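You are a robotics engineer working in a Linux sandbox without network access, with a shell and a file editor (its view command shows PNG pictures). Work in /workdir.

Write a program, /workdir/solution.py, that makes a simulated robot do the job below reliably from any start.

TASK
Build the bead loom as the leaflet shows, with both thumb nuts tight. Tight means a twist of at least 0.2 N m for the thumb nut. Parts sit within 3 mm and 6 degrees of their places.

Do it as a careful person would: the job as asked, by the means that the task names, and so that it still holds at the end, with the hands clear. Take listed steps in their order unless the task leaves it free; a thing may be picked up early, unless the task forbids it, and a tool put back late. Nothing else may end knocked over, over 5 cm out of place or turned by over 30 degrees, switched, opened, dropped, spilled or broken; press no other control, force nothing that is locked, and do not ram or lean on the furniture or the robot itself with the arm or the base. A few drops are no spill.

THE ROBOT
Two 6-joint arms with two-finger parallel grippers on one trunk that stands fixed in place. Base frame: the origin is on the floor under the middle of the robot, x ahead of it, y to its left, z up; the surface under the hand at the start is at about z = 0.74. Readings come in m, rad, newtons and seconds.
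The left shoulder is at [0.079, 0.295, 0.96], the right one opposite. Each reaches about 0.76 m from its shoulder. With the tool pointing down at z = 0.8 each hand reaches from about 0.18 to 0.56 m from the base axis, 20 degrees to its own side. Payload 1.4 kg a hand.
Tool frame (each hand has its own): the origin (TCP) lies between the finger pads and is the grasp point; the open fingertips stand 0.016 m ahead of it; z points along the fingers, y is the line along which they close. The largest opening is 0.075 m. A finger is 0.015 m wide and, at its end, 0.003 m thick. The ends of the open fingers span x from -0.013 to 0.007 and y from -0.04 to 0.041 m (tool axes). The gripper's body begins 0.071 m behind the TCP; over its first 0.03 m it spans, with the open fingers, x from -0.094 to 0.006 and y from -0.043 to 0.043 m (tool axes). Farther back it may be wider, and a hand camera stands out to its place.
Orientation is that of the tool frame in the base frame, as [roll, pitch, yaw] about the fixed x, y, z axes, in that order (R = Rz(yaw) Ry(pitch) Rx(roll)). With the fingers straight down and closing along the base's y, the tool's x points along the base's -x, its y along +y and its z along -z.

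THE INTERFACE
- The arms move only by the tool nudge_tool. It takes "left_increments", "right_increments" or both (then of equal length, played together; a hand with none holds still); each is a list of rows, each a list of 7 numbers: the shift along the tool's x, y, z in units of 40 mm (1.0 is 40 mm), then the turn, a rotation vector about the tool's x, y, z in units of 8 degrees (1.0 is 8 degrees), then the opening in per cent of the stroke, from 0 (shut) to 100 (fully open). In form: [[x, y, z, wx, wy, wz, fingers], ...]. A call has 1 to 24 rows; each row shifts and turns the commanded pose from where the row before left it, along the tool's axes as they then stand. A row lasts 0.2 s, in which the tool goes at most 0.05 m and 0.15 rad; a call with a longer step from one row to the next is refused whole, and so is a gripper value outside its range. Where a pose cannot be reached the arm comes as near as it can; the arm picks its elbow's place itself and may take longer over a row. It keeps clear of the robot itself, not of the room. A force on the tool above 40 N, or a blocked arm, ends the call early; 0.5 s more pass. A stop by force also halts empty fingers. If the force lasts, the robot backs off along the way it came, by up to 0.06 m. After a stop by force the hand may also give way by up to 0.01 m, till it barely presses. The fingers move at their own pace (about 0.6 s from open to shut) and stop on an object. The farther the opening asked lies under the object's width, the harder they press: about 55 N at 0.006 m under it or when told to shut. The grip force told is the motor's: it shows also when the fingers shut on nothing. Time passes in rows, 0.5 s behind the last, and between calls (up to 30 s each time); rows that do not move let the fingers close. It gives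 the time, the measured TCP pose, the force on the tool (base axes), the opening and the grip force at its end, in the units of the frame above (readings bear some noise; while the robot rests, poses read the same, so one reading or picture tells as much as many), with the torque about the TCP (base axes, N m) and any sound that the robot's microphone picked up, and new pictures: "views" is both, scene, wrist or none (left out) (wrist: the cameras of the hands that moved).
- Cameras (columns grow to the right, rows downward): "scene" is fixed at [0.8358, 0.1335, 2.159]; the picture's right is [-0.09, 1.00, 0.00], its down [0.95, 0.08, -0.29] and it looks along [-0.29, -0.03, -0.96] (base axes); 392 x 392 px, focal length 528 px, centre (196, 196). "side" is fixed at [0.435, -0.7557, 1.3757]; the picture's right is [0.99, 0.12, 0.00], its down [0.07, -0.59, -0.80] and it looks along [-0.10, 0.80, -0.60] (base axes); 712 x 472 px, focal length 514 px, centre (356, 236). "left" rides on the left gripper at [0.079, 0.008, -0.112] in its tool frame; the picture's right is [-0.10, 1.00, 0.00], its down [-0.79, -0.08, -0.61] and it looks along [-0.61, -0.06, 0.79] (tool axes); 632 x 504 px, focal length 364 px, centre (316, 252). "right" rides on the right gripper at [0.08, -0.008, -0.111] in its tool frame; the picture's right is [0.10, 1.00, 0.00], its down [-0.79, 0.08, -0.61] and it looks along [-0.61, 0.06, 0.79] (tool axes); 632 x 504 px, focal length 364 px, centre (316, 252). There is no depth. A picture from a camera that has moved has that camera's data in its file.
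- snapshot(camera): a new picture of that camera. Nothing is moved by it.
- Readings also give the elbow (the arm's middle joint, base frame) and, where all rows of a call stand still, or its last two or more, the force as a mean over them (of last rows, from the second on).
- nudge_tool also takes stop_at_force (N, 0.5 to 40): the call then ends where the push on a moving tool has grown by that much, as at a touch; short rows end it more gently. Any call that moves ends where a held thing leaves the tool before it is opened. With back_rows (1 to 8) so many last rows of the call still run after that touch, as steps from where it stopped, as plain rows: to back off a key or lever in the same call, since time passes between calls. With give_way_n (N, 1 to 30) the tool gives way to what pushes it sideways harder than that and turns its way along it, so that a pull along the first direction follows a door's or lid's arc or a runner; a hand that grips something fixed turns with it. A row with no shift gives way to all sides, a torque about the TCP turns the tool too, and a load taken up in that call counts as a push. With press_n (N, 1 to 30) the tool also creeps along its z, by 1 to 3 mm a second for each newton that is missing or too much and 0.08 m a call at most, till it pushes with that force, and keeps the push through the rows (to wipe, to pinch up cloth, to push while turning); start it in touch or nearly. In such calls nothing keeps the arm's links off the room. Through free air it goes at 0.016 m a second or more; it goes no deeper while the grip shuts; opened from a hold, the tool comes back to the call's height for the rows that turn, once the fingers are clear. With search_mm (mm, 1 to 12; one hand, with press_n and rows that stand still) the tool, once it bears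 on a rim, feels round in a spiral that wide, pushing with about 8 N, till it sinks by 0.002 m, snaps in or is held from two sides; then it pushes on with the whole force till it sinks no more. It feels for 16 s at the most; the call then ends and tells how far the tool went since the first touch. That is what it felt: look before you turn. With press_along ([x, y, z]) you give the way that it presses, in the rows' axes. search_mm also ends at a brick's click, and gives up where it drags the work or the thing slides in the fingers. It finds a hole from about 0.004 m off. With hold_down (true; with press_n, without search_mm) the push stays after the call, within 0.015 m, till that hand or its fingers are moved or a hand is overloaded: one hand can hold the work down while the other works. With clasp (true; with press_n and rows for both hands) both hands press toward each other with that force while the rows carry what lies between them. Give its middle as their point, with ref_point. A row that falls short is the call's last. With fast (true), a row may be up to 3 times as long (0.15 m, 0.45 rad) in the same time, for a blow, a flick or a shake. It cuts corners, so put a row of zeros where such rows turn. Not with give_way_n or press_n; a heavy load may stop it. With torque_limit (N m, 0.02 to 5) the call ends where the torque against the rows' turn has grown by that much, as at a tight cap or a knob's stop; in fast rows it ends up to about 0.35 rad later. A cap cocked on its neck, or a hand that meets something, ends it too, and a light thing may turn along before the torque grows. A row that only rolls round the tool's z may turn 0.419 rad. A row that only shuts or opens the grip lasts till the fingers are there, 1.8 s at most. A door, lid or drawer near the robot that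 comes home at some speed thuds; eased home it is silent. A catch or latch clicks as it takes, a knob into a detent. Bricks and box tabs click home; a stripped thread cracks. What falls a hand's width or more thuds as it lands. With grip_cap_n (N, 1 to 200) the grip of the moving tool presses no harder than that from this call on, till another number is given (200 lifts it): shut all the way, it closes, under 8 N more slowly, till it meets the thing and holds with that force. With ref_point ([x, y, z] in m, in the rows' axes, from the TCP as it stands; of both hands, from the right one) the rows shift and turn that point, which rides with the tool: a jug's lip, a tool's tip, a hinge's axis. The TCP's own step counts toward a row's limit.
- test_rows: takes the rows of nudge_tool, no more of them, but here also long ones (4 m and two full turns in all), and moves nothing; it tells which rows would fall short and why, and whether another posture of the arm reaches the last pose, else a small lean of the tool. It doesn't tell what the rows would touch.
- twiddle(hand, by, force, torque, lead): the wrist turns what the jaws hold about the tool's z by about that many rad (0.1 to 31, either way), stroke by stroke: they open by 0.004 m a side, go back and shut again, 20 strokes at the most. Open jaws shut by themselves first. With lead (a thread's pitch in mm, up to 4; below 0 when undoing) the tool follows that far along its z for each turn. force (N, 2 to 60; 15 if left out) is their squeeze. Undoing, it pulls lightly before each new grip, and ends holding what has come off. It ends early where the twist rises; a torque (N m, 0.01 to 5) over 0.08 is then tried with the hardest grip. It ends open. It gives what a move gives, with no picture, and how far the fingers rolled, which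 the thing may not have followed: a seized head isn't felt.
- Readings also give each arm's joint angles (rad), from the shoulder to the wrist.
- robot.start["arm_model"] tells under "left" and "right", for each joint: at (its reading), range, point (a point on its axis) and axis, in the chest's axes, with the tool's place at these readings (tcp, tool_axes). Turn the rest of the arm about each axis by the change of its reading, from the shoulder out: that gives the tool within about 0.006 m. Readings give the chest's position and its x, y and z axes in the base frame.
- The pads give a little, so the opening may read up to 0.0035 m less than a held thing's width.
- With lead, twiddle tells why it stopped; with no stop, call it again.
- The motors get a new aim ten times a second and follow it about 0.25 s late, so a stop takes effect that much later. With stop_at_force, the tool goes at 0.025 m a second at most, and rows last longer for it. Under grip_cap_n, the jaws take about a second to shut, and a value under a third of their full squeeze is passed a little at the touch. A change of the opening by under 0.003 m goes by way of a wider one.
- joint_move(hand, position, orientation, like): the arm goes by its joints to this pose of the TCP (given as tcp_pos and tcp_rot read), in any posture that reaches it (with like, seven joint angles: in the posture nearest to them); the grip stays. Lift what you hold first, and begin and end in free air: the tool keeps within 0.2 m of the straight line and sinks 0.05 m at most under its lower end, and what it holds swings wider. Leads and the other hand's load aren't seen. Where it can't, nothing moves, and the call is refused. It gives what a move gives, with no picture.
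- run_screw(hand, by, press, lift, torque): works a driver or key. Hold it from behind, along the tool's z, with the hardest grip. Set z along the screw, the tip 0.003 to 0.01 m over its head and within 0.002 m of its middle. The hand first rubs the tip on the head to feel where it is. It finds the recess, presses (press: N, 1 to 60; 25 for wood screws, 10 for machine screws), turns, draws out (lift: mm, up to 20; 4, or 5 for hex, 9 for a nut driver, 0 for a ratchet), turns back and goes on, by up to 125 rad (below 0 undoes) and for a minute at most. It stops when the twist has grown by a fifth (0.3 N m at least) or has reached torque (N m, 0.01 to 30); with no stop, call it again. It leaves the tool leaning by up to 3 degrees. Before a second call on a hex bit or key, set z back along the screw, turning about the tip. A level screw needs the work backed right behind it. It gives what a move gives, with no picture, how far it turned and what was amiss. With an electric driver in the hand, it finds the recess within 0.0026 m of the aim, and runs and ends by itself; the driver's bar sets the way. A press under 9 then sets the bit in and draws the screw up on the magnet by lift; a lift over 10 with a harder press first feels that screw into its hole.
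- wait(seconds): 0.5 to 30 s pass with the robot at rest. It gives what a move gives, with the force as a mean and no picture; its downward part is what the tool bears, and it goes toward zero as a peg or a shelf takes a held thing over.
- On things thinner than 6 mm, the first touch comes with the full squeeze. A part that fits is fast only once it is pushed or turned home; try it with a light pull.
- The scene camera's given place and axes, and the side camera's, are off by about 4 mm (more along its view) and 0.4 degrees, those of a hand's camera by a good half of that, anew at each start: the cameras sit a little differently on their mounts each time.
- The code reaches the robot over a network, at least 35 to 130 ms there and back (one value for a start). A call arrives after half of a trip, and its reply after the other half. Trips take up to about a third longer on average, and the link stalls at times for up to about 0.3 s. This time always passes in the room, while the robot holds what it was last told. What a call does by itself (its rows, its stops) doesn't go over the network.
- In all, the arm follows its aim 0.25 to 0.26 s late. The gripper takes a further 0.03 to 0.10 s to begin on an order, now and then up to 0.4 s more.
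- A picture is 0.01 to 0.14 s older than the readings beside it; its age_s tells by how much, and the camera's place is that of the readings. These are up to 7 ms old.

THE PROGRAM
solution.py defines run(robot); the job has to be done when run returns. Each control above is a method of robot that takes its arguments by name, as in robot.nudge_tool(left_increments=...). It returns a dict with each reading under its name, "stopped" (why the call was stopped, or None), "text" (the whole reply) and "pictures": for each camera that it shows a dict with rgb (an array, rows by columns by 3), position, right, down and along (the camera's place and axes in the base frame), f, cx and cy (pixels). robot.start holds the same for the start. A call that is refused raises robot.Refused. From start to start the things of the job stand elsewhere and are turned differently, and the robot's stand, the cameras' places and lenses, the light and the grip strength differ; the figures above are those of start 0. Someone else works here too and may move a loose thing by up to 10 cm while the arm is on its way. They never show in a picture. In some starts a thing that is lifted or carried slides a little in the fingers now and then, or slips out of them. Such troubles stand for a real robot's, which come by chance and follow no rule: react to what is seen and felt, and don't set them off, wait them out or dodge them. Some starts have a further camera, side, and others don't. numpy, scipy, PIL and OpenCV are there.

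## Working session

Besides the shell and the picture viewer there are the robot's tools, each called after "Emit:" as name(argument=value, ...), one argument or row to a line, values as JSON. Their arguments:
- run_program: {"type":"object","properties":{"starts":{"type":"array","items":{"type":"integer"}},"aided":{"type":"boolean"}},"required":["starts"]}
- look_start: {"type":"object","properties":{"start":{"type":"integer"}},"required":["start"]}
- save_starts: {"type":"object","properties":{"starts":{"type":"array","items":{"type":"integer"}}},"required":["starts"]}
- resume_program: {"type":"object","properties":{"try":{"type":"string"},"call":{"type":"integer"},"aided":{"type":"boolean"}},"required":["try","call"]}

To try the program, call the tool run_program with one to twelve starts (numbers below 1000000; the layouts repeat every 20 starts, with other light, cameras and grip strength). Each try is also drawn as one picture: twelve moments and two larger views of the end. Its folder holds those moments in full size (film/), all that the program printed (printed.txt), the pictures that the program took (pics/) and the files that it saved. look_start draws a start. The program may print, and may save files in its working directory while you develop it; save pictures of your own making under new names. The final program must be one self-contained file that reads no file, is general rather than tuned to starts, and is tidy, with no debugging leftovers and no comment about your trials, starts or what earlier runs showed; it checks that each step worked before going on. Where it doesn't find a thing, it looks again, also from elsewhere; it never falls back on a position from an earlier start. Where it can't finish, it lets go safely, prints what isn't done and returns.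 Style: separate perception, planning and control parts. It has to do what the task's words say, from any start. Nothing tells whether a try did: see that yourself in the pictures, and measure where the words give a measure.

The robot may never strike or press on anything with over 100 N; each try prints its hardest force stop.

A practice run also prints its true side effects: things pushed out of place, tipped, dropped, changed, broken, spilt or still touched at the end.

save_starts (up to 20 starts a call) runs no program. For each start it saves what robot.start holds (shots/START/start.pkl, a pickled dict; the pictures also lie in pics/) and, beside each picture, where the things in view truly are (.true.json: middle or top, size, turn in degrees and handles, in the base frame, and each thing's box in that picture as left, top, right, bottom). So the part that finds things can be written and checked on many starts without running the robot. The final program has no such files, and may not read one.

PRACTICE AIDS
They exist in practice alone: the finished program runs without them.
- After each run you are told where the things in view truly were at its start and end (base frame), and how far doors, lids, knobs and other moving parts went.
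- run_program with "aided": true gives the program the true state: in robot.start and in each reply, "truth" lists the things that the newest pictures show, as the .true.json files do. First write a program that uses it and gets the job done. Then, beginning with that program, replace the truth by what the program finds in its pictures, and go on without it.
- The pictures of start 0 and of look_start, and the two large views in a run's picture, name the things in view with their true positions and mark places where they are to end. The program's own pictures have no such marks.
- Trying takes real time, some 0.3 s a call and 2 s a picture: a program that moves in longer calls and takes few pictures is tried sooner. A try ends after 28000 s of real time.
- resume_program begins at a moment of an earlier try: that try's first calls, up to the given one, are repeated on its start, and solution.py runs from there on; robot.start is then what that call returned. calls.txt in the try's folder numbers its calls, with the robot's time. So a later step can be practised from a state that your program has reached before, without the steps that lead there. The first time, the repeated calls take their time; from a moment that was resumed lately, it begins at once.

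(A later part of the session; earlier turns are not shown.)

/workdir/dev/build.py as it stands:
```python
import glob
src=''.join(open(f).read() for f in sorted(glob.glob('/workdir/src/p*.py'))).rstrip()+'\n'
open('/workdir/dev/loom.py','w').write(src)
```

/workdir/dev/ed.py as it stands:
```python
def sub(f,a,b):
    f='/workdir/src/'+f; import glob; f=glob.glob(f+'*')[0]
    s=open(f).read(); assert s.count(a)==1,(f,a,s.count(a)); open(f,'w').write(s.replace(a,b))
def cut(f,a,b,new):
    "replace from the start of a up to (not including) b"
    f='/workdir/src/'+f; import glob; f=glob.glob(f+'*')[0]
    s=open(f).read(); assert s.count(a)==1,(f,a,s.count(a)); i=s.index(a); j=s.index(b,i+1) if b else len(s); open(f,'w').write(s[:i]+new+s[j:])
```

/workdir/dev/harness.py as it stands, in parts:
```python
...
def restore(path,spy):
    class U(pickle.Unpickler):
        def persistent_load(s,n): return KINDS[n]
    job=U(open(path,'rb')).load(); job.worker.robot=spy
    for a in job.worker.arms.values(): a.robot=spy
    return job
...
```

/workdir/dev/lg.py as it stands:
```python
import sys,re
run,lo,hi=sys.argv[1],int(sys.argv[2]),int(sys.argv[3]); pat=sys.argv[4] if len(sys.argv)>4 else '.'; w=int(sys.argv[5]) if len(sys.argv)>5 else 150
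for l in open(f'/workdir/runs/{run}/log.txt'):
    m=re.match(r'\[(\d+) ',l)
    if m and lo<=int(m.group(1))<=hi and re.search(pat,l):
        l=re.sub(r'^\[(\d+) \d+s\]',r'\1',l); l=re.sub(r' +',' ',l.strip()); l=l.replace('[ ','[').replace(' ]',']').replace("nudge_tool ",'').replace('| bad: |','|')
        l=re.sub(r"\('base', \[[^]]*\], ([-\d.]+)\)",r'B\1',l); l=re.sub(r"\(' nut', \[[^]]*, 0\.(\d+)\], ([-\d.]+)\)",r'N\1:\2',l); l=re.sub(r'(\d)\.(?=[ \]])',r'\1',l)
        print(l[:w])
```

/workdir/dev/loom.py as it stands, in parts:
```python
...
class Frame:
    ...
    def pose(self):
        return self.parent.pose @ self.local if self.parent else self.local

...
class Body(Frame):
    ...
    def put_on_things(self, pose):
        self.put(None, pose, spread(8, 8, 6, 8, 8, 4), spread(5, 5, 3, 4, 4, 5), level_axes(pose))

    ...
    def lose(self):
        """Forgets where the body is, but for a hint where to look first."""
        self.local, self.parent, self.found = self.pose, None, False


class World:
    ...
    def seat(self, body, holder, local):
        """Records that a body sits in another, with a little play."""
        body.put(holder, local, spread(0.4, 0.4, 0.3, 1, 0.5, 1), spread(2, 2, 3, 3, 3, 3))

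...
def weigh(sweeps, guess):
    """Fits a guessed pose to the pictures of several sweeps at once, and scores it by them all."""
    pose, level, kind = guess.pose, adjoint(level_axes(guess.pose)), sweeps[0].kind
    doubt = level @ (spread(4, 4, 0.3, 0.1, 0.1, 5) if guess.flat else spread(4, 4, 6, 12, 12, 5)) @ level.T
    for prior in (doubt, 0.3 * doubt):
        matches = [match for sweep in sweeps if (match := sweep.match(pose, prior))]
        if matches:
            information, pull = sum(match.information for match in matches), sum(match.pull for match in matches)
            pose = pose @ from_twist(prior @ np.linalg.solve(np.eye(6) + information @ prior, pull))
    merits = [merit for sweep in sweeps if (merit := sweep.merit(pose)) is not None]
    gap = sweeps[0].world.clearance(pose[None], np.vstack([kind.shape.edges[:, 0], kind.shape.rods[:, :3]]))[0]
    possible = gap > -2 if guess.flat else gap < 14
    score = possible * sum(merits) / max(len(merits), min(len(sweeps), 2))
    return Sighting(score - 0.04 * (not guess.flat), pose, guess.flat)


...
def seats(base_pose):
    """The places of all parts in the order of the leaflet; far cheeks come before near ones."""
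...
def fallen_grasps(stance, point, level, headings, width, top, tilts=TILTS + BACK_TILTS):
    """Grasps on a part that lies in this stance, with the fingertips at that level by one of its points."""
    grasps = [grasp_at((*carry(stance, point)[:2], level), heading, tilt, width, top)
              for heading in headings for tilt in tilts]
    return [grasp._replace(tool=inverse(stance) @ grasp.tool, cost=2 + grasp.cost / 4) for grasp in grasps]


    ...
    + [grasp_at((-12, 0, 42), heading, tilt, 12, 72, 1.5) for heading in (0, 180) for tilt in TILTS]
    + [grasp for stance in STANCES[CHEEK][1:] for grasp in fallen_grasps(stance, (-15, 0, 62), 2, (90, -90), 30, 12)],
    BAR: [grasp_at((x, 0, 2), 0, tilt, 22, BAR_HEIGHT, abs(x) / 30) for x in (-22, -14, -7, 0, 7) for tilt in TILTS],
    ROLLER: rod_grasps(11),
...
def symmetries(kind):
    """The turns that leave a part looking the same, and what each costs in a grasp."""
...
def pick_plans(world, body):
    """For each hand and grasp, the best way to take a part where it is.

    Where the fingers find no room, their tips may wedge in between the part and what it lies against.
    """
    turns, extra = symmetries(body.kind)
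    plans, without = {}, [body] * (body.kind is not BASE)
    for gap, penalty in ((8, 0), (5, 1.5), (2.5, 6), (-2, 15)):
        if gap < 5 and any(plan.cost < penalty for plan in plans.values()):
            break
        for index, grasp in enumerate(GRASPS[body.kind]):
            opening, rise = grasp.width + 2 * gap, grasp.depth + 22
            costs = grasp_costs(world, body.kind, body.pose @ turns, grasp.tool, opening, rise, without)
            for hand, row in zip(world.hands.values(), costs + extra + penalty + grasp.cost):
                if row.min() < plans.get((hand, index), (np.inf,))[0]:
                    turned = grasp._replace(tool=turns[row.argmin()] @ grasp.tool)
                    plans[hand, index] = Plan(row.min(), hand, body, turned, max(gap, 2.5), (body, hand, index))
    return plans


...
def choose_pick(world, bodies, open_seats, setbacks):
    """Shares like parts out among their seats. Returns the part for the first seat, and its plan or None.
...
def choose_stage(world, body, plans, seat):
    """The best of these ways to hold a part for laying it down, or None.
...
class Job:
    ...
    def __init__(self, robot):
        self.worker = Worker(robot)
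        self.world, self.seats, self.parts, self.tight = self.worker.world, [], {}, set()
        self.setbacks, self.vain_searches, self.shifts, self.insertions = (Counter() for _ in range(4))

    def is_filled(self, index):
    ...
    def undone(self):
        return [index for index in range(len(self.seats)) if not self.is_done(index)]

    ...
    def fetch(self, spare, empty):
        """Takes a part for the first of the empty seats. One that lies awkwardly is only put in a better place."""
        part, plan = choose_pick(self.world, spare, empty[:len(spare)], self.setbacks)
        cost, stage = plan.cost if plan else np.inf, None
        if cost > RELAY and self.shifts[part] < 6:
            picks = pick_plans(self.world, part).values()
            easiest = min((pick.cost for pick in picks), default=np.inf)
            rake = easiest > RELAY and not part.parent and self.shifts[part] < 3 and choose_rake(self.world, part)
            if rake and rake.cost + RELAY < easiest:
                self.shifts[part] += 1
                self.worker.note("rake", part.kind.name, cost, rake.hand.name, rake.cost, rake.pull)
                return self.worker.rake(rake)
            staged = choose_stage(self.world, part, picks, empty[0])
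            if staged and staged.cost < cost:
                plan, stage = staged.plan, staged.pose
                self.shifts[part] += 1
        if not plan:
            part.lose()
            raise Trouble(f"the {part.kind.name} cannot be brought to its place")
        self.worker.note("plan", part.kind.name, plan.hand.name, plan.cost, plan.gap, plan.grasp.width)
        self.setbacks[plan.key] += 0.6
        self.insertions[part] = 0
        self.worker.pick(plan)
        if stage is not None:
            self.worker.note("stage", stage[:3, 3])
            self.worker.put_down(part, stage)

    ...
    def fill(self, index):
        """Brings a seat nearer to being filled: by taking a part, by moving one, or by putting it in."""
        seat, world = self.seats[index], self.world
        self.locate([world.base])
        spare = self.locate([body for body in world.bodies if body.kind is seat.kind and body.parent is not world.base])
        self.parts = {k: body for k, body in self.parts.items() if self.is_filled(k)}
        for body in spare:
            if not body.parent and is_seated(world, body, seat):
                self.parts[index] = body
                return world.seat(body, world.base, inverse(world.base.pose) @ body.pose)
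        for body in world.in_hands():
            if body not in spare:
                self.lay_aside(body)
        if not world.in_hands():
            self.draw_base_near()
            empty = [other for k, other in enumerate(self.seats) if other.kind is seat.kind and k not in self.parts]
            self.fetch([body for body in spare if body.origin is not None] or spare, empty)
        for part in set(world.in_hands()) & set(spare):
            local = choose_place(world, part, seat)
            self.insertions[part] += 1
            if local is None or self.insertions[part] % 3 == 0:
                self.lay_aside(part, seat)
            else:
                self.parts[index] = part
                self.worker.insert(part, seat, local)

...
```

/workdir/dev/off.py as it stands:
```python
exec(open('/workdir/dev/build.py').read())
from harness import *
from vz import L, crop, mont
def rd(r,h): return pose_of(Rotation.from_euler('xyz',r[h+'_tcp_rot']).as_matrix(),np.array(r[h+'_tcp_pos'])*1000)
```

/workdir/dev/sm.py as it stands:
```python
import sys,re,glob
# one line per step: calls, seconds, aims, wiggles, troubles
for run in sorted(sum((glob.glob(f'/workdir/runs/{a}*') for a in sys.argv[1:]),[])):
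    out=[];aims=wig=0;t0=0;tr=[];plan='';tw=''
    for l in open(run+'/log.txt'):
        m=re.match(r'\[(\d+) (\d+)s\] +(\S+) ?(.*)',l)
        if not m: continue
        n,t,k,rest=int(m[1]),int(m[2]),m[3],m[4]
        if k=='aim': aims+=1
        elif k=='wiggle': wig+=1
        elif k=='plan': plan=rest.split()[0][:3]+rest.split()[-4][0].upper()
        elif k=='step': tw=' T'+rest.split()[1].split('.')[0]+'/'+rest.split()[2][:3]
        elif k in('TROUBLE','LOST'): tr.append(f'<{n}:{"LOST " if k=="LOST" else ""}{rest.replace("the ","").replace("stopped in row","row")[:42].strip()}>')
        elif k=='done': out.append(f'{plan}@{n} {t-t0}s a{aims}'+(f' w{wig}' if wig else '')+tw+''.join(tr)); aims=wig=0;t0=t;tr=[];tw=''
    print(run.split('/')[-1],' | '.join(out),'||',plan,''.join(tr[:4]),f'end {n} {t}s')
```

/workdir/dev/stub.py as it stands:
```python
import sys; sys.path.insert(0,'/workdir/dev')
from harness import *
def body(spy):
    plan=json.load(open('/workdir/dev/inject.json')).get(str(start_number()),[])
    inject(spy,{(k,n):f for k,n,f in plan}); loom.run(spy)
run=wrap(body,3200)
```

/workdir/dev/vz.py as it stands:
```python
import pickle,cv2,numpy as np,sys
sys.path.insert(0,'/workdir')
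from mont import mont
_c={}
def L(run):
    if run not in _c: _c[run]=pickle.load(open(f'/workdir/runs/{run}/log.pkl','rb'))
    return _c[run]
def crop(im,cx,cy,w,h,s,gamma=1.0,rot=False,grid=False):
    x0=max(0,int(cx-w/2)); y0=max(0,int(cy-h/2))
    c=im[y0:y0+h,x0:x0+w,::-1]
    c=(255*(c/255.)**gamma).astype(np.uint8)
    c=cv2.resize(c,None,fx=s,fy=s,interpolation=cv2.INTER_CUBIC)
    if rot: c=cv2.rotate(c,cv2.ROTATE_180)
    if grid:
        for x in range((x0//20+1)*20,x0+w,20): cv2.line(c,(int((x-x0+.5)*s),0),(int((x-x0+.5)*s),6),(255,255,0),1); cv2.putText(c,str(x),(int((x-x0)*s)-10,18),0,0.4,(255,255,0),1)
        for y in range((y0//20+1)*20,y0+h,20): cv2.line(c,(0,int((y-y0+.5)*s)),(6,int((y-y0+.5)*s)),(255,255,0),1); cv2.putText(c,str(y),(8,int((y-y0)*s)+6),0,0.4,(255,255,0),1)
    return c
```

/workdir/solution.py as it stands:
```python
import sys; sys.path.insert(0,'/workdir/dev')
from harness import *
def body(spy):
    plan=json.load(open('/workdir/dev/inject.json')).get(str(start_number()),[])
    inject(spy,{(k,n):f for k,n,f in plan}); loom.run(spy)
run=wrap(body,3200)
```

```bash
cd /workdir/dev && python - <<'E'
from ed import *
sub('p8','''            self.fetch([body for body in spare if body.origin is not None] or spare, empty)
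''','''            turns = {body: (self.dead_ends[body], body.origin is None) for body in spare}
            self.fetch([body for body in spare if turns[body] == min(turns.values())], empty)
''')
sub('p8','''        if not plan:
            part.lose()
''','''        if not plan:
            self.dead_ends[part] += 1
            part.lose()
''')
sub('p8','''        self.setbacks, self.vain_searches, self.shifts, self.insertions = (Counter() for _ in range(4))
''','''        self.setbacks, self.vain_searches, self.dead_ends, self.shifts, self.insertions = (Counter() for _ in range(5))
''')
sub('p6','''    + [grasp for stance in STANCES[CHEEK][1:] for grasp in fallen_grasps(stance, (-15, 0, 62), 2, (90, -90), 30, 12)],
''','''    + [grasp for side in STANCES[CHEEK][1:] for grasp in fallen_grasps(side, (-15, 0, 62), 2, (90, -90), 30, 12)
       + fallen_grasps(side, (0, 0, -9), 2, (90, -90), 40, 12, (-15, 10, 30))
       + fallen_grasps(side, (-47, 0, 6), 2, (0, 180), 12, 12, (-15, 10, 30))],
''')
sub('p6','''    Where the fingers find no room, their tips may wedge in between the part and what it lies against.
    """
    turns, extra = symmetries(body.kind)
    plans, without = {}, [body] * (body.kind is not BASE)
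    for gap, penalty in ((8, 0), (5, 1.5), (2.5, 6), (-2, 15)):
        if gap < 5 and any(plan.cost < penalty for plan in plans.values()):
            break
''','''    Where the fingers find no room, their tips may wedge in between the part and what it lies against,
    or push a like part aside.
    """
    turns, extra = symmetries(body.kind)
    plans, itself = {}, [body] * (body.kind is not BASE)
    alike = [other for other in world.bodies if other.kind is body.kind and other.parent is not world.base]
    for gap, without, penalty in ((8, itself, 0), (5, itself, 1.5), (2.5, itself, 6), (-2, itself, 15), (4, alike, 25)):
        if gap < 5 and any(plan.cost < penalty for plan in plans.values()):
            break
''')
sub('p5','''max(len(merits), min(len(sweeps), 2))''','''max(len(merits), min(len(sweeps), 1.5))''')
E
cat > t54.py <<'E'
from off import *
# usage: ck  -> re-finds the lost part at its last pose and plans
job=restore(sys.argv[1],None); w=job.world; idx=job.undone()[0]; seat=job.seats[idx]
for part in [b for b in w.bodies if b.kind is seat.kind and b.parent is not w.base]:
    if not part.found: part.put_on_things(part.pose)
    print(part.pose[:3,3])
    t=time.time(); picks=pick_plans(w,part); print([(h.name[0],i,round(p.cost,1),p.gap) for (h,i),p in sorted(picks.items(),key=lambda x:x[1].cost)][:8],time.time()-t)
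    t=time.time(); print('direct',choose_pick(w,[part],[seat],Counter())[1] is not None,time.time()-t)
    t=time.time(); st=choose_stage(w,part,picks.values(),seat); print(st and (st.cost,st.plan.key[2],st.pose[:3,2:].T),time.time()-t)
E
python t54.py ../runs/029_start208/ck_153.pkl; python t54.py ../runs/029_start222/ck_164.pkl
```

```text
[426.7 339.7 755.5]
[('l', 1, np.float64(0.3), 8), ('l', 2, np.float64(0.5), 8), ('l', 0, np.float64(0.5), 8), ('l', 7, np.float64(0.9), 8), ('l', 3, np.float64(1.1), 8), ('l', 15, np.float64(1.5), 8), ('l', 16, np.float64(1.6), 8), ('l', 8, np.float64(1.6), 8)] 0.24829673767089844
direct True 0.3065359592437744
(np.float64(8.444889593820019), 1, array([[  0. ,   0. ,   1. ],
       [384.5,  12.2, 753. ]])) 1.2644824981689453
[433.2 274.6 761.4]
[('l', 82, np.float64(4.1), 8), ('l', 81, np.float64(5.3), 8), ('l', 87, np.float64(6.7), 8), ('l', 88, np.float64(6.8), 8), ('l', 84, np.float64(6.8), 8), ('l', 86, np.float64(7.0), 8), ('l', 85, np.float64(9.3), 8)] 0.18948650360107422
direct False 0.2646024227142334
(np.float64(24.910294283166742), 82, array([[  0.5,  -0.9,   0. ],
       [357.5, -79. , 745.9]])) 1.2643029689788818
[496.7 203.5 756. ]
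[('l', 1, np.float64(0.2), 8), ('l', 2, np.float64(0.4), 8), ('l', 0, np.float64(0.5), 8), ('l', 3, np.float64(1.0), 8), ('l', 7, np.float64(1.1), 8), ('l', 15, np.float64(1.6), 8), ('l', 16, np.float64(1.6), 8), ('l', 8, np.float64(1.8), 8)] 0.17714405059814453
direct True 0.3316535949707031
(np.float64(8.598883859778649), 1, array([[  0. ,   0. ,   1. ],
       [412.2, 104.5, 753. ]])) 1.4415686130523682
[488.7 176.1 769.7]
[('r', 87, np.float64(5.3), 8), ('r', 89, np.float64(5.6), 5), ('r', 90, np.float64(5.9), 8), ('r', 91, np.float64(6.0), 5), ('r', 88, np.float64(6.2), 5), ('l', 88, np.float64(6.4), 5), ('l', 87, np.float64(7.2), 8)] 0.2450568675994873
direct False 0.25911879539489746
(np.float64(27.6436189761354), 87, array([[  -0.5,    0.9,    0. ],
       [ 562.5, -141. ,  745.9]])) 0.9569621086120605
[ 475.6 -258.9  755.5]
[('r', 1, np.float64(0.3), 8), ('r', 8, np.float64(0.4), 8), ('r', 2, np.float64(0.5), 8), ('r', 0, np.float64(0.6), 8), ('r', 7, np.float64(0.6), 8), ('r', 9, np.float64(0.7), 8), ('r', 3, np.float64(1.1), 8), ('r', 15, np.float64(1.5), 8)] 0.3074183464050293
direct True 0.41890740394592285
(np.float64(9.104676462935622), 2, array([[  0. ,   0. ,   1. ],
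       [427.8,  95.5, 753. ]])) 1.4354002475738525
```

```bash
cd /workdir && python dev/build.py && cp dev/stub.py solution.py
```

```text
(no output)
```

Emit:
run_program(
  starts=[120,121,122,123,124,125,126,127],
  aided=true,
)

```text
start 120: the program ran to its end; ended at 1033 s after 443 calls; force stops 0; side effects: none; picture: runs/030_start120/film.png
truly, at the start (base frame, m): loom base middle [0.484, 0.113, 0.766], turned -87.0 degrees; loom cheek middle [0.34, 0.316, 0.785], turned -28.0 degrees; loom cheek middle [0.318, 0.274, 0.785], turned -28.0 degrees; warp roller middle [0.477, 0.393, 0.76], turned -68.0 degrees; spring reed middle [0.496, 0.348, 0.76], turned -67.0 degrees; clamp bar middle [0.398, 0.493, 0.745], turned -55.0 degrees; teal thread spool middle [0.328, -0.241, 0.758], turned -130.0 degrees; loom cheek middle [0.388, -0.114, 0.785], turned -26.0 degrees; loom cheek middle [0.367, -0.157, 0.785], turned -26.0 degrees; warp roller middle [0.54, -0.146, 0.76], turned -113.0 degrees; spring reed middle [0.521, -0.191, 0.76], turned -113.0 degrees; clamp bar middle [0.444, -0.33, 0.745], turned 99.0 degrees; red thread spool middle [0.515, 0.507, 0.758], turned 176.0 degrees; thumb nut middle [0.593, 0.283, 0.747], turned -158.0 degrees; thumb nut middle [0.351, 0.13, 0.747], turned -156.0 degrees; cheek stand middle [0.337, 0.291, 0.748], turned -28.0 degrees
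truly, at the end (base frame, m): loom base middle [0.483, 0.114, 0.766], turned -88.0 degrees; loom cheek middle [0.442, -0.004, 0.787], turned -88.0 degrees; loom cheek middle [0.434, 0.228, 0.787], turned 92.0 degrees; warp roller middle [0.477, 0.26, 0.792], turned -88.0 degrees; spring reed middle [0.478, 0.224, 0.819], turned -88.0 degrees; clamp bar middle [0.48, 0.196, 0.775], turned -88.0 degrees; teal thread spool middle [0.482, 0.137, 0.776], turned -98.0 degrees; loom cheek middle [0.524, 0.231, 0.787], turned 92.0 degrees; loom cheek middle [0.531, 0.0, 0.787], turned -88.0 degrees; warp roller middle [0.487, -0.032, 0.792], turned -88.0 degrees; spring reed middle [0.486, 0.004, 0.819], turned -88.0 degrees; clamp bar middle [0.486, 0.032, 0.775], turned 92.0 degrees; red thread spool middle [0.483, 0.09, 0.776], turned 88.0 degrees; thumb nut middle [0.48, 0.196, 0.787], turned 151.0 degrees; thumb nut middle [0.486, 0.032, 0.787], turned 170.0 degrees; cheek stand middle [0.337, 0.291, 0.748], turned -28.0 degrees
The loom is built and both nuts are tight.

start 121: the program ran to its end; ended at 1160 s after 484 calls; force stops 0; side effects: none; picture: runs/030_start121/film.png
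truly, at the start (base frame, m): loom base middle [0.455, 0.099, 0.766], turned -93.0 degrees; loom cheek middle [0.352, 0.404, 0.785], turned -21.0 degrees; loom cheek middle [0.334, 0.359, 0.785], turned -21.0 degrees; warp roller middle [0.507, 0.401, 0.76], turned -114.0 degrees; spring reed middle [0.488, 0.356, 0.76], turned -114.0 degrees; clamp bar middle [0.412, 0.504, 0.745], turned 83.0 degrees; teal thread spool middle [0.599, 0.04, 0.758], turned -59.0 degrees; loom cheek middle [0.334, -0.142, 0.785], turned -15.0 degrees; loom cheek middle [0.322, -0.188, 0.785], turned -15.0 degrees; warp roller middle [0.503, -0.144, 0.76], turned -93.0 degrees; spring reed middle [0.5, -0.192, 0.76], turned -93.0 degrees; clamp bar middle [0.349, -0.313, 0.745], turned 175.0 degrees; red thread spool middle [0.591, 0.254, 0.758], turned -4.0 degrees; thumb nut middle [0.62, 0.171, 0.747], turned 67.0 degrees; thumb nut middle [0.549, -0.325, 0.747], turned 90.0 degrees; cheek stand middle [0.336, -0.167, 0.748], turned -15.0 degrees
truly, at the end (base frame, m): loom base middle [0.451, 0.102, 0.766], turned -94.0 degrees; loom cheek middle [0.398, -0.011, 0.787], turned -94.0 degrees; loom cheek middle [0.503, 0.214, 0.787], turned 86.0 degrees; warp roller middle [0.459, 0.247, 0.792], turned -94.0 degrees; spring reed middle [0.458, 0.211, 0.819], turned -94.0 degrees; clamp bar middle [0.457, 0.183, 0.775], turned 86.0 degrees; teal thread spool middle [0.452, 0.125, 0.776], turned -63.0 degrees; loom cheek middle [0.414, 0.22, 0.787], turned 86.0 degrees; loom cheek middle [0.488, -0.017, 0.787], turned -94.0 degrees; warp roller middle [0.44, -0.044, 0.792], turned -93.0 degrees; spring reed middle [0.442, -0.008, 0.819], turned -94.0 degrees; clamp bar middle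 [0.445, 0.02, 0.775], turned -94.0 degrees; red thread spool middle [0.449, 0.078, 0.776], turned -68.0 degrees; thumb nut middle [0.456, 0.184, 0.787], turned -14.0 degrees; thumb nut middle [0.445, 0.02, 0.787], turned 92.0 degrees; cheek stand middle [0.352, 0.379, 0.748], turned -21.0 degrees
Setback: the fingers lost the nut.
Setback: the fingers lost the nut.
Setback: the fingers lost the nut.
Setback: stopped in row 2 (left hand): the held thing left the tool; the commanded pose is now the measured one.
Setback: the fingers lost the nut.
The loom is built and both nuts are tight.

start 122: the program ran to its end; ended at 1506 s after 614 calls; force stops 0; side effects: none; picture: runs/030_start122/film.png
truly, at the start (base frame, m): loom base middle [0.56, -0.043, 0.766], turned 5.0 degrees; loom cheek middle [0.485, 0.21, 0.785], turned -28.0 degrees; loom cheek middle [0.462, 0.168, 0.785], turned -28.0 degrees; warp roller middle [0.535, 0.343, 0.76], turned -113.0 degrees; spring reed middle [0.516, 0.298, 0.76], turned -113.0 degrees; clamp bar middle [0.37, 0.298, 0.745], turned 8.0 degrees; teal thread spool middle [0.363, -0.225, 0.758], turned 133.0 degrees; loom cheek middle [0.466, -0.208, 0.785], turned 0.0 degrees; loom cheek middle [0.466, -0.256, 0.785], turned 0.0 degrees; warp roller middle [0.647, -0.214, 0.76], turned -77.0 degrees; spring reed middle [0.657, -0.261, 0.76], turned -77.0 degrees; clamp bar middle [0.542, -0.292, 0.745], turned 1.0 degrees; red thread spool middle [0.639, 0.169, 0.758], turned 124.0 degrees; thumb nut middle [0.426, 0.339, 0.747], turned 163.0 degrees; thumb nut middle [0.469, -0.158, 0.747], turned 91.0 degrees; cheek stand middle [0.475, -0.232, 0.748], turned 0.0 degrees
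truly, at the end (base frame, m): loom base middle [0.502, 0.005, 0.766], turned 39.0 degrees; loom cheek middle [0.384, -0.034, 0.787], turned -141.0 degrees; loom cheek middle [0.563, 0.114, 0.787], turned 39.0 degrees; warp roller middle [0.614, 0.098, 0.792], turned -141.0 degrees; spring reed middle [0.586, 0.076, 0.819], turned -140.0 degrees; clamp bar middle [0.565, 0.057, 0.775], turned 40.0 degrees; teal thread spool middle [0.52, 0.021, 0.776], turned 157.0 degrees; loom cheek middle [0.62, 0.044, 0.787], turned 40.0 degrees; loom cheek middle [0.441, -0.103, 0.787], turned -140.0 degrees; warp roller middle [0.389, -0.087, 0.792], turned -141.0 degrees; spring reed middle [0.416, -0.064, 0.819], turned -141.0 degrees; clamp bar middle [0.438, -0.047, 0.775], turned 40.0 degrees; red thread spool middle [0.483, -0.01, 0.776], turned 104.0 degrees; thumb nut middle [0.565, 0.057, 0.787], turned 61.0 degrees; thumb nut middle [0.439, -0.047, 0.787], turned -9.0 degrees; roller rest middle [0.526, 0.321, 0.751], turned -113.0 degrees
The loom is built and both nuts are tight.

start 123: the program ran to its end; ended at 1345 s after 548 calls; force stops 0; side effects: none; picture: runs/030_start123/film.png
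truly, at the start (base frame, m): loom base middle [0.515, 0.041, 0.766], turned -90.0 degrees; loom cheek middle [0.432, 0.337, 0.785], turned -10.0 degrees; loom cheek middle [0.424, 0.289, 0.785], turned -10.0 degrees; warp roller middle [0.621, 0.316, 0.76], turned -93.0 degrees; spring reed middle [0.619, 0.268, 0.76], turned -93.0 degrees; clamp bar middle [0.473, 0.463, 0.745], turned 150.0 degrees; teal thread spool middle [0.519, -0.406, 0.758], turned 138.0 degrees; loom cheek middle [0.403, -0.196, 0.785], turned 31.0 degrees; loom cheek middle [0.427, -0.237, 0.785], turned 31.0 degrees; warp roller middle [0.567, -0.237, 0.76], turned -64.0 degrees; spring reed middle [0.588, -0.281, 0.76], turned -64.0 degrees; clamp bar middle [0.385, -0.366, 0.745], turned -164.0 degrees; red thread spool middle [0.714, 0.409, 0.758], turned 160.0 degrees; thumb nut middle [0.319, 0.356, 0.747], turned 161.0 degrees; thumb nut middle [0.653, -0.077, 0.747], turned -160.0 degrees; cheek stand middle [0.437, 0.311, 0.748], turned -10.0 degrees
truly, at the end (base frame, m): loom base middle [0.512, 0.042, 0.766], turned -91.0 degrees; loom cheek middle [0.555, -0.075, 0.787], turned -91.0 degrees; loom cheek middle [0.468, 0.159, 0.787], turned 89.0 degrees; warp roller middle [0.513, 0.188, 0.792], turned -90.0 degrees; spring reed middle [0.512, 0.152, 0.819], turned -91.0 degrees; clamp bar middle [0.512, 0.124, 0.775], turned 89.0 degrees; teal thread spool middle [0.512, 0.066, 0.776], turned -162.0 degrees; loom cheek middle [0.558, 0.158, 0.787], turned 89.0 degrees; loom cheek middle [0.465, -0.074, 0.787], turned -91.0 degrees; warp roller middle [0.51, -0.104, 0.792], turned -91.0 degrees; spring reed middle [0.509, -0.068, 0.819], turned -91.0 degrees; clamp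 bar middle [0.51, -0.041, 0.775], turned -91.0 degrees; red thread spool middle [0.512, 0.018, 0.776], turned 160.0 degrees; thumb nut middle [0.51, -0.04, 0.787], turned 5.0 degrees; thumb nut middle [0.513, 0.124, 0.787], turned 162.0 degrees; cheek stand middle [0.437, 0.311, 0.748], turned -10.0 degrees
Setback: the base is not where it was.
Setback: the left arm is too short.
The loom is built and both nuts are tight.

start 124: the program ran to its end; ended at 1092 s after 465 calls; force stops 0; side effects: none; picture: runs/030_start124/film.png
truly, at the start (base frame, m): loom base middle [0.471, 0.048, 0.766], turned -85.0 degrees; loom cheek middle [0.326, 0.337, 0.785], turned -3.0 degrees; loom cheek middle [0.324, 0.289, 0.785], turned -3.0 degrees; warp roller middle [0.541, 0.323, 0.76], turned -86.0 degrees; spring reed middle [0.544, 0.275, 0.76], turned -86.0 degrees; clamp bar middle [0.528, 0.401, 0.745], turned 75.0 degrees; teal thread spool middle [0.416, -0.388, 0.758], turned -78.0 degrees; loom cheek middle [0.388, -0.171, 0.785], turned -3.0 degrees; loom cheek middle [0.385, -0.219, 0.785], turned -3.0 degrees; warp roller middle [0.595, -0.204, 0.76], turned -92.0 degrees; spring reed middle [0.593, -0.253, 0.76], turned -92.0 degrees; clamp bar middle [0.46, -0.295, 0.745], turned 99.0 degrees; red thread spool middle [0.306, 0.152, 0.758], turned 0.0 degrees; thumb nut middle [0.583, 0.0, 0.747], turned 54.0 degrees; thumb nut middle [0.346, -0.298, 0.747], turned -3.0 degrees; cheek stand middle [0.334, 0.313, 0.748], turned -3.0 degrees
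truly, at the end (base frame, m): loom base middle [0.466, 0.048, 0.766], turned -86.0 degrees; loom cheek middle [0.413, 0.16, 0.787], turned 94.0 degrees; loom cheek middle [0.503, 0.167, 0.787], turned 94.0 degrees; warp roller middle [0.455, 0.194, 0.792], turned -86.0 degrees; spring reed middle [0.457, 0.158, 0.819], turned -86.0 degrees; clamp bar middle [0.461, 0.13, 0.775], turned 94.0 degrees; teal thread spool middle [0.464, 0.072, 0.776], turned -28.0 degrees; loom cheek middle [0.43, -0.071, 0.787], turned -86.0 degrees; loom cheek middle [0.52, -0.064, 0.787], turned -86.0 degrees; warp roller middle [0.476, -0.097, 0.792], turned -85.0 degrees; spring reed middle [0.473, -0.062, 0.819], turned -86.0 degrees; clamp bar middle [0.472, -0.034, 0.775], turned 95.0 degrees; red thread spool middle [0.468, 0.025, 0.776], turned 3.0 degrees; thumb nut middle [0.46, 0.13, 0.787], turned 5.0 degrees; thumb nut middle [0.473, -0.034, 0.787], turned -37.0 degrees; cheek stand middle [0.334, 0.313, 0.748], turned -3.0 degrees
Setback: stopped in row 9 (left hand): the held thing left the tool; the commanded pose is now the measured one.
The loom is built and both nuts are tight.

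start 125: the program ran to its end; ended at 1220 s after 516 calls; force stops 0; side effects: none; picture: runs/030_start125/film.png
truly, at the start (base frame, m): loom base middle [0.525, 0.019, 0.766], turned 95.0 degrees; loom cheek middle [0.393, 0.358, 0.785], turned -23.0 degrees; loom cheek middle [0.374, 0.314, 0.785], turned -23.0 degrees; warp roller middle [0.626, 0.311, 0.76], turned -107.0 degrees; spring reed middle [0.612, 0.265, 0.76], turned -107.0 degrees; clamp bar middle [0.654, 0.426, 0.745], turned 82.0 degrees; teal thread spool middle [0.632, -0.392, 0.758], turned 124.0 degrees; loom cheek middle [0.321, -0.148, 0.785], turned 6.0 degrees; loom cheek middle [0.326, -0.196, 0.785], turned 6.0 degrees; warp roller middle [0.454, -0.249, 0.76], turned -57.0 degrees; spring reed middle [0.48, -0.29, 0.76], turned -57.0 degrees; clamp bar middle [0.304, -0.422, 0.745], turned 167.0 degrees; red thread spool middle [0.296, 0.444, 0.758], turned -53.0 degrees; thumb nut middle [0.313, 0.207, 0.747], turned -142.0 degrees; thumb nut middle [0.405, -0.087, 0.747], turned 80.0 degrees; cheek stand middle [0.332, -0.171, 0.748], turned 6.0 degrees
truly, at the end (base frame, m): loom base middle [0.523, 0.019, 0.766], turned 94.0 degrees; loom cheek middle [0.487, -0.1, 0.787], turned -86.0 degrees; loom cheek middle [0.47, 0.132, 0.787], turned 94.0 degrees; warp roller middle [0.512, 0.165, 0.792], turned -86.0 degrees; spring reed middle [0.514, 0.129, 0.819], turned -86.0 degrees; clamp bar middle [0.517, 0.101, 0.775], turned 95.0 degrees; teal thread spool middle [0.521, 0.043, 0.776], turned 175.0 degrees; loom cheek middle [0.559, 0.139, 0.787], turned 94.0 degrees; loom cheek middle [0.577, -0.093, 0.787], turned -86.0 degrees; warp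 roller middle [0.533, -0.126, 0.792], turned -86.0 degrees; spring reed middle [0.53, -0.09, 0.819], turned -86.0 degrees; clamp bar middle [0.529, -0.063, 0.775], turned -87.0 degrees; red thread spool middle [0.525, -0.005, 0.776], turned -153.0 degrees; thumb nut middle [0.53, -0.062, 0.787], turned 42.0 degrees; thumb nut middle [0.517, 0.101, 0.787], turned 63.0 degrees; cheek stand middle [0.392, 0.333, 0.748], turned -23.0 degrees
Setback: the bar sits askew.
The loom is built and both nuts are tight.

start 126: the program ran to its end; ended at 1071 s after 463 calls; force stops 0; side effects: none; picture: runs/030_start126/film.png
truly, at the start (base frame, m): loom base middle [0.515, 0.035, 0.766], turned 91.0 degrees; loom cheek middle [0.342, 0.232, 0.785], turned -3.0 degrees; loom cheek middle [0.34, 0.184, 0.785], turned -3.0 degrees; warp roller middle [0.519, 0.349, 0.76], turned -69.0 degrees; spring reed middle [0.536, 0.304, 0.76], turned -69.0 degrees; clamp bar middle [0.408, 0.444, 0.745], turned -11.0 degrees; teal thread spool middle [0.443, -0.389, 0.758], turned 121.0 degrees; loom cheek middle [0.335, -0.127, 0.785], turned 10.0 degrees; loom cheek middle [0.344, -0.175, 0.785], turned 10.0 degrees; warp roller middle [0.569, -0.254, 0.76], turned -102.0 degrees; spring reed middle [0.559, -0.301, 0.76], turned -102.0 degrees; clamp bar middle [0.404, -0.266, 0.745], turned 115.0 degrees; red thread spool middle [0.588, 0.483, 0.758], turned 162.0 degrees; thumb nut middle [0.38, -0.036, 0.747], turned -104.0 degrees; thumb nut middle [0.279, -0.263, 0.747], turned -91.0 degrees; cheek stand middle [0.35, 0.207, 0.748], turned -3.0 degrees
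truly, at the end (base frame, m): loom base middle [0.511, 0.035, 0.766], turned 90.0 degrees; loom cheek middle [0.465, 0.15, 0.787], turned 90.0 degrees; loom cheek middle [0.557, -0.081, 0.787], turned -90.0 degrees; warp roller middle [0.509, 0.18, 0.792], turned -89.0 degrees; spring reed middle [0.511, 0.144, 0.819], turned -89.0 degrees; clamp bar middle [0.511, 0.117, 0.775], turned -89.0 degrees; teal thread spool middle [0.511, 0.058, 0.776], turned -178.0 degrees; loom cheek middle [0.555, 0.151, 0.787], turned 90.0 degrees; loom cheek middle [0.467, -0.082, 0.787], turned -90.0 degrees; warp roller middle [0.512, -0.111, 0.792], turned -89.0 degrees; spring reed middle [0.511, -0.075, 0.819], turned -90.0 degrees; clamp bar middle [0.511, -0.048, 0.775], turned 89.0 degrees; red thread spool middle [0.511, 0.011, 0.776], turned 88.0 degrees; thumb nut middle [0.511, 0.117, 0.787], turned -121.0 degrees; thumb nut middle [0.512, -0.047, 0.787], turned -169.0 degrees; cheek stand middle [0.35, 0.207, 0.748], turned -3.0 degrees
The loom is built and both nuts are tight.

start 127: the program ran to its end; ended at 1143 s after 464 calls; force stops 0; side effects: none; picture: runs/030_start127/film.png
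truly, at the start (base frame, m): loom base middle [0.499, -0.001, 0.766], turned -90.0 degrees; loom cheek middle [0.389, 0.276, 0.785], turned -22.0 degrees; loom cheek middle [0.371, 0.231, 0.785], turned -22.0 degrees; warp roller middle [0.55, 0.306, 0.76], turned -75.0 degrees; spring reed middle [0.563, 0.26, 0.76], turned -75.0 degrees; clamp bar middle [0.338, 0.395, 0.745], turned -135.0 degrees; teal thread spool middle [0.347, -0.479, 0.758], turned -157.0 degrees; loom cheek middle [0.404, -0.245, 0.785], turned -16.0 degrees; loom cheek middle [0.391, -0.291, 0.785], turned -16.0 degrees; warp roller middle [0.557, -0.284, 0.76], turned -77.0 degrees; spring reed middle [0.568, -0.332, 0.76], turned -77.0 degrees; clamp bar middle [0.336, -0.384, 0.745], turned -93.0 degrees; red thread spool middle [0.655, 0.386, 0.758], turned 113.0 degrees; thumb nut middle [0.294, 0.132, 0.747], turned 55.0 degrees; thumb nut middle [0.371, 0.044, 0.747], turned 125.0 degrees; cheek stand middle [0.388, 0.25, 0.748], turned -22.0 degrees
truly, at the end (base frame, m): loom base middle [0.496, -0.001, 0.766], turned -90.0 degrees; loom cheek middle [0.451, 0.115, 0.787], turned 89.0 degrees; loom cheek middle [0.541, 0.114, 0.787], turned 89.0 degrees; warp roller middle [0.495, 0.145, 0.792], turned -90.0 degrees; spring reed middle [0.495, 0.109, 0.819], turned -90.0 degrees; clamp bar middle [0.496, 0.081, 0.775], turned -90.0 degrees; teal thread spool middle [0.496, 0.022, 0.776], turned -97.0 degrees; loom cheek middle [0.54, -0.117, 0.787], turned -90.0 degrees; loom cheek middle [0.45, -0.117, 0.787], turned -90.0 degrees; warp roller middle [0.496, -0.148, 0.792], turned -90.0 degrees; spring reed middle [0.494, -0.111, 0.819], turned -90.0 degrees; clamp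 bar middle [0.495, -0.083, 0.775], turned -90.0 degrees; red thread spool middle [0.495, -0.025, 0.776], turned 53.0 degrees; thumb nut middle [0.495, -0.083, 0.787], turned -46.0 degrees; thumb nut middle [0.496, 0.081, 0.787], turned 103.0 degrees; cheek stand middle [0.407, -0.27, 0.748], turned -16.0 degrees
The loom is built and both nuts are tight.
```

```bash
cd /workdir && python dev/sm.py 030 && python dev/lg.py 030_start121 0 500 'stroke|end |TROUBLE' 150 | head -75
```

```text
030_start120 cheL@43 121s a6 | cheL@63 41s a3 | cheR@84 42s a4 | cheL@104 44s a2 w1 | barL@124 36s a3 | barR@145 44s a3 w1 | nutL@232 229s a7 T59/0.0 | nutL@315 220s a5 T58/0.8 | rolL@333 32s a2 | rolR@353 38s a3 | reeL@374 41s a4 | reeR@392 34s a2 | teaL@416 51s a4 | redL@441 52s a3 || redL  end 443 1033s
030_start121 cheL@42 120s a5 w1 | cheL@63 43s a3 | cheR@83 42s a2 | cheL@104 45s a2 w1 | barL@123 35s a2 | barR@145 45s a3 | nutL@236 248s a6 T56/0.0<216:fingers lost nut> | nutR@359 334s a8 w1 T59/0.0<308:fingers lost nut><318:fingers lost nut><320:row 2 (left hand): held thing left tool; c><331:fingers lost nut> | rolL@379 39s a3 | rolR@399 39s a3 | reeL@420 42s a4 | reeR@439 37s a3 | teaL@461 45s a3 | redL@483 41s a2 || redL  end 484 1160s
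030_start122 cheR@105 309s a9 w2 | cheL@149 105s a8 w4 | cheR@171 46s a3 | cheL@192 47s a4 w1 | barL@214 45s a4 w1 | barR@237 51s a4 w1 | nutL@380 356s a5 w1 T58/0.0 | nutR@467 232s a4 T56/0.0 | rolL@491 50s a6 | rolR@516 51s a5 | reeL@539 47s a6 | reeR@563 50s a6 | teaL@586 48s a4 | redL@613 63s a4 || redL  end 614 1506s
030_start123 cheL@73 222s a6 | cheL@94 41s a4 | cheL@124 74s a1<105:LOST base [525.1  45.5 740.8]><105:base is not where it was><117:left arm is too short> | cheR@147 51s a6 w1 | cheR@168 43s a4 | barL@190 42s a4 | barR@210 44s a2 w1 | nutR@296 237s a7 T58/-0. | nutL@403 287s a5 w1 T60/0.0 | rolL@424 43s a3 | rolR@450 51s a7 | reeL@472 44s a5 | reeR@492 39s a3 | teaR@513 40s a4 | redL@547 82s a4 w1 || redL  end 548 1345s
030_start124 cheL@42 114s a5 w1 | cheL@63 41s a4 | cheR@89 60s a6 w2 | cheR@115 57s a4 w3 | barL@135 39s a3 | barR@155 42s a3 w1 | nutL@242 228s a4 T61/-0. | nutR@323 216s a3 T59/-0. | rolL@357 76s a3<336:row 9 (left hand): held thing left tool; c><336:LOST roller [531.9 290.6 890.3]> | rolR@378 40s a4 | reeL@399 41s a5 | reeR@419 38s a4 | teaR@439 40s a2 w1 | redL@464 55s a3 w1 || redL  end 465 1092s
030_start125 cheL@42 113s a5 w1 | cheL@64 49s a4 w1 | cheR@87 52s a4 w1 | cheL@107 40s a3 | barL@129 42s a3 | barR@179 105s a7<157:bar sits askew> | nutL@265 233s a5 T59/0.0 | nutR@385 312s a8 T61/0.0 | rolL@406 42s a3 | rolR@425 38s a2 | reeL@447 44s a5 | reeR@466 39s a3 | teaR@487 43s a3 w1 | redL@515 62s a4 || redL  end 516 1220s
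030_start126 cheL@43 114s a7 | cheL@65 43s a5 | cheR@87 45s a3 | cheR@107 36s a3 | barL@128 43s a2 w1 | barR@150 45s a3 w1 | nutL@235 229s a8 T59/-0. | nutR@324 240s a9 w1 T56/-0. | rolL@344 38s a2 | rolR@366 42s a4 | reeL@388 43s a5 | reeR@408 39s a4 | teaR@431 45s a6 | redL@461 63s a5 || redL  end 463 1071s
030_start127 cheL@43 132s a4 w2 | cheL@77 91s a8 w6 | cheR@97 42s a3 | cheR@118 42s a3 w1 | barL@141 56s a3 w2 | barR@161 41s a3 | nutL@248 232s a5 T57/-0. | nutR@337 242s a7 T63/-0. | rolL@357 40s a2 | rolR@379 44s a5 | reeL@398 38s a3 | reeR@418 41s a4 | teaR@437 37s a2 | redL@463 60s a3 || redL  end 464 1143s
166 strokes left 20 350 180
173 stroke 0 [2.4 -0.7 1.4] [-0.9 0.8 0.3] [B-93.0, N793:34.0]
174 end 180 [0 -0 -2.1] 3.00 25.40
176 stroke 170 [1.8 -1.2 0.8] [-1.2 1.1 0.8] [B-93.0, N792:-135.0]
177 end 180 [-0.3 -1.1 -1.8] 9.00 25.00
179 stroke 340 [0.3 0.3 0.8] [-1.5 1.1 -0.9] [B-93.0, N792:55.0]
180 end 180 [-0.6 -0.2 -1.9] 6.00 25.00
182 stroke 510 [1.8 -0.3 -0.2] [-1.3 1.4 0.4] [B-93.0, N791:-114.0]
183 end 180 [-1 -0.9 -1.7] 8.00 25.30
185 stroke 680 [2.2 0.1 0] [-1.7 1.1 -0.1] [B-93.0, N791:76.0]
186 end 180 [-1.2 -0.2 -0.5] 6.00 25.60
189 stroke 850 [2.1 -1.2 1] [-0.8 0.7 0.8] [B-93.0, N79:-93.0]
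190 end 180 [-1.1 0.3 0] 8.00 25.30
192 stroke 1020 [2.2 -1 0.2] [-1.4 0.1 -0] [B-93.0, N79:99.0]
193 end 180 [-1.3 0.3 -1.1] 4.00 25.30
195 stroke 1190 [2.1 -0.9 1] [-1.2 1 0.7] [B-93.0, N79:-70.0]
196 end 180 [-1.3 0.9 -0.7] 7.00 25.20
198 stroke 1360 [2.5 -0.1 -0.2] [-1.5 0.8 -1.1] [B-93.0, N789:121.0]
199 end 180 [-1.7 1.2 -1.9] 6.00 25.60
201 stroke 1530 [2.8 -0.9 -0.2] [-2 1.3 0.4] [B-93.0, N789:-48.0]
202 end 180 [-2 0.9 -1.1] 5.00 25.10
204 stroke 1700 [1.9 -0.2 -0.4] [-0.6 1.3 -1.3] [B-93.0, N788:143.0]
205 end 180 [-2 1.3 -2.7] 6.00 25.10
208 stroke 1870 [3.3 -1.2 0.9] [-1.9 0.1 0.3] [B-92.0, N788:-26.0]
209 end 180 [-2.1 1.9 -0.5] 4.00 25.30
211 stroke 2040 [3.2 -1.1 1.1] [-1.4 1.2 1] [B-92.0, N787:166.0]
212 end 180 [-2.2 -2.4 0.9] 14.00 24.80
214 stroke 2210 [3.8 -2 0.9] [-1.9 0.3 0.8] [B-92.0, N787:31.0]
216 end 180 [-2.1 -15.2 3.3] 4.00 0.00
216 TROUBLE the fingers lost the nut
219 strokes left 20 320 160
224 stroke 2210 [2 -4.3 2.1] [-1.2 -0.1 0.6] [B-93.0, N787:24.0]
258 strokes left 20 510 350
265 stroke 0 [1 -2.8 0.9] [-2.6 0.7 -0.5] [B-93.0, N787:-13.0, N793:146.0]
266 end 350 [-0.7 -0.1 -1.4] 4.00 25.30
268 stroke 160 [1.3 0 1.3] [-1.4 0.8 1.2] [B-93.0, N787:-13.0, N792:-12.0]
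269 end 350 [-0.7 0.1 -1.9] 9.00 25.30
271 stroke 320 [2.8 -1.4 0.6] [-1.4 0.8 -1.1] [B-93.0, N787:-13.0, N792:-172.0]
272 end 350 [-1.5 0.5 -2.4] 5.00 25.50
274 stroke 480 [2.2 0.2 0.8] [-1.5 0.6 -0] [B-93.0, N787:-13.0, N792:29.0]
275 end 350 [-1.4 0.4 -1.1] 8.00 25.20
277 stroke 640 [2.7 -1 1.7] [-0.3 0.4 1.4] [B-93.0, N787:-13.0, N791:-132.0]
278 end 350 [-2 0.8 -2.6] 4.00 25.20
281 stroke 800 [2.2 -1 1.2] [-1.8 0.9 0.8] [B-93.0, N787:-13.0, N791:68.0]
282 end 350 [-1.9 0.5 -2.5] 7.00 25.20
284 stroke 960 [2.3 -2.6 2.1] [-1.4 1 0.6] [B-93.0, N787:-13.0, N79:-91.0]
285 end 350 [-2.3 0.1 -0.4] 7.00 25.30
287 stroke 1120 [1.9 -1.5 1.8] [-1 2.2 0.1] [B-93.0, N787:-13.0, N79:110.0]
288 end 350 [-2.6 -0.5 -1.2] 6.00 25.30
290 stroke 1280 [2 -1.6 1] [-1 1.4 0.8] [B-93.0, N787:-13.0, N789:-47.0]
291 end 350 [-2.6 -0.7 -1.7] 5.00 25.10
293 stroke 1440 [2.8 -0.5 1.5] [-1.6 0.5 0.3] [B-93.0, N787:-13.0, N789:155.0]
294 end 350 [-2.5 0.6 -3] 5.00 25.10
296 stroke 1600 [3.3 -2 0.7] [-1.7 1.5 0.1] [B-93.0, N787:-13.0, N788:-2.0]
297 end 350 [-2.7 0.4 -1.5] 6.00 25.30
300 stroke 1760 [3.1 -1.3 1.3] [-2.1 0.9 -0.4] [B-94.0, N787:-13.0, N788:-160.0]
301 end 350 [-2.7 1.7 -1.8] 7.00 25.30
303 stroke 1920 [3 -1.1 0.7] [-1.6 0.5 -0.7] [B-94.0, N787:-13.0, N788:43.0]
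304 end 350 [-2.5 2 -4.2] 5.00 25.40
306 stroke 2080 [3.1 -2 1.5] [-0.6 0.9 2] [B-94.0, N787:-14.0, N787:-115.0]
308 end 350 [-6.6 -15.8 1.6] 1.00 0.20
308 TROUBLE the fingers lost the nut
311 strokes left 20 510 350
317 stroke 2080 [1.4 -5.5 0.7] [-3.6 0.4 -1.3] [B-94.0, N787:-13.0, N787:137.0]
318 end 350 [-4.9 -10.1 0.8] 6.00 20.40
318 TROUBLE the fingers lost the nut
320 TROUBLE stopped in row 2 (left hand): the held thing left the tool; the commanded pose is now the measured one
323 strokes left 20 510 350
329 stroke 2080 [1.6 -4.8 1.2] [-2.5 0.3 0.9] [B-94.0, N787:-14.0, N787:133.0]
331 end 350 [-5.5 -14.5 4.4] 0.00 0.00
331 TROUBLE the fingers lost the nut
334 strokes left 20 510 350
340 stroke 2080 [1.7 -5.2 1.5] [-1.6 -0.7 0.3] [B-94.0, N787:-13.0, N787:133.0]
341 end 350 [-2.5 -2.3 -0.7] 7.00 25.20
343 stroke 2240 [1.9 -2.2 1.8] [-0.9 0.5 0.8] [B-94.0, N787:-14.0, N787:132.0]
```

```bash
cd /workdir && python dev/lg.py 030_start123 94 125 . 170; python dev/lg.py 030_start125 140 165 . 170
```

```text
94 see l base 0.90/389 cheek 0.91/262 | hand [0 -0.4 -0]
94 seated [0.1 0.2 -0 -0 0 0]
94 done 1
94 plan cheek left 5.15 8 30
96 see l stand - cheek 0.83/186 | hand [0.4 -0.1 0.1]
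98 see l stand - cheek 0.83/220 | hand [-0.2 0.6 0]
98 aim [-0.1 0.8 -0.2] 0.29
99 see l stand 0.95/39 cheek 0.88/224 | hand [-0.6 0.4 0.7]
99 at grasp [-0.8 0.6 1.5]
102 see l cheek 0.87/233 | hand [0.2 -0.5 0.4]
102 in hand [0 -0.1 -1.2 0.9 -0.3 -0.1] 28.90
105 see l base 0.29/88 cheek 0.85/233 | hand [1.2 -0 0.1]
105 LOST base [525.1 45.5 740.8]
105 TROUBLE the base is not where it was
112 see r | bad: rest 0.45/106 reed 0.52/75 | hand [-0.5 -0.5 -0.1]
112 found base [525.2 45.4 740] 90.18
116 see l base 0.68/79 cheek 0.86/245 | hand [1.3 0.9 0.5]
117 TROUBLE the left arm is too short
120 see l cheek 0.90/245 | hand [0.7 0.6 0.7]
123 found cheek [395.3 -107.8 753] -120.00
124 see l cheek 0.89/238 | hand [0.5 -0.2 -0.8]
124 done 2
124 plan cheek right 1.31 8 30
140 see r bar 0.95/86 | hand [0 0 0.1]
140 in hand [0.3 0.2 -0.8 1 0 -0] 20.90
143 see r base 0.82/161 bar 0.79/86 | hand [-0.1 -0.8 0.6]
145 see r base 0.88/144 bar 0.71/86 | hand [-0.4 -0.9 0.1]
145 aim [1.2 0.6 2.2] 0.46
146 see r base 0.88/148 bar 0.70/86 | hand [-0.1 -0.1 -0.1]
146 aim [0.9 -0.4 0.8] 0.28
147 see r base 0.86/157 bar 0.69/86 | hand [-0.6 0.4 -0.1]
147 at [-0.9 -0.4 19.4 -0 0.4 0.1]
148 see r base 0.80/191 bar 0.58/84 | hand [0 -0.1 0.1]
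148 at [-0.1 -0.1 6.8 0.1 0.3 0.2]
149 see r base 0.74/209 bar 0.64/84 | hand [-0.2 -0.4 0.1]
149 at [0.5 -0.1 0.2 0 -0 -0]
152 see r base 0.86/158 bar 0.62/127 | hand [0.1 0.1 -0]
152 seated [5.2 2.2 8.3 1 -1.5 -0.2]
154 see r base 0.85/295 bar 0.53/99 | hand [-0.7 -0.3 -0.1]
154 inspect [('bar', [0.53])]
157 see l base 0.78/325 bar 0.72/167 | hand [-0.5 0.2 0.2]
157 inspect [('bar', [0.53, 0.72])]
157 TROUBLE the bar sits askew
157 plan bar right 1.29 8 22
160 see r bar 0.52/107 | hand [1 0.3 0.2]
162 see r bar 0.48/121 | hand [-0.7 -0.8 -0.1]
162 aim [0.3 -1.3 2.6] 0.54
163 see r bar 0.64/121 | bad: cheek 0.53/16 | hand [0.2 -0.5 0.3]
163 at grasp [4.9 -0.3 0.2]
164 see r bar 0.64/119 | hand [-0.4 0.7 -0.5]
164 at grasp [2.2 -0.4 5.2]
165 see r bar 0.60/121 | hand [-0.2 -0.6 0.4]
165 at grasp [0.1 0.9 1]
```

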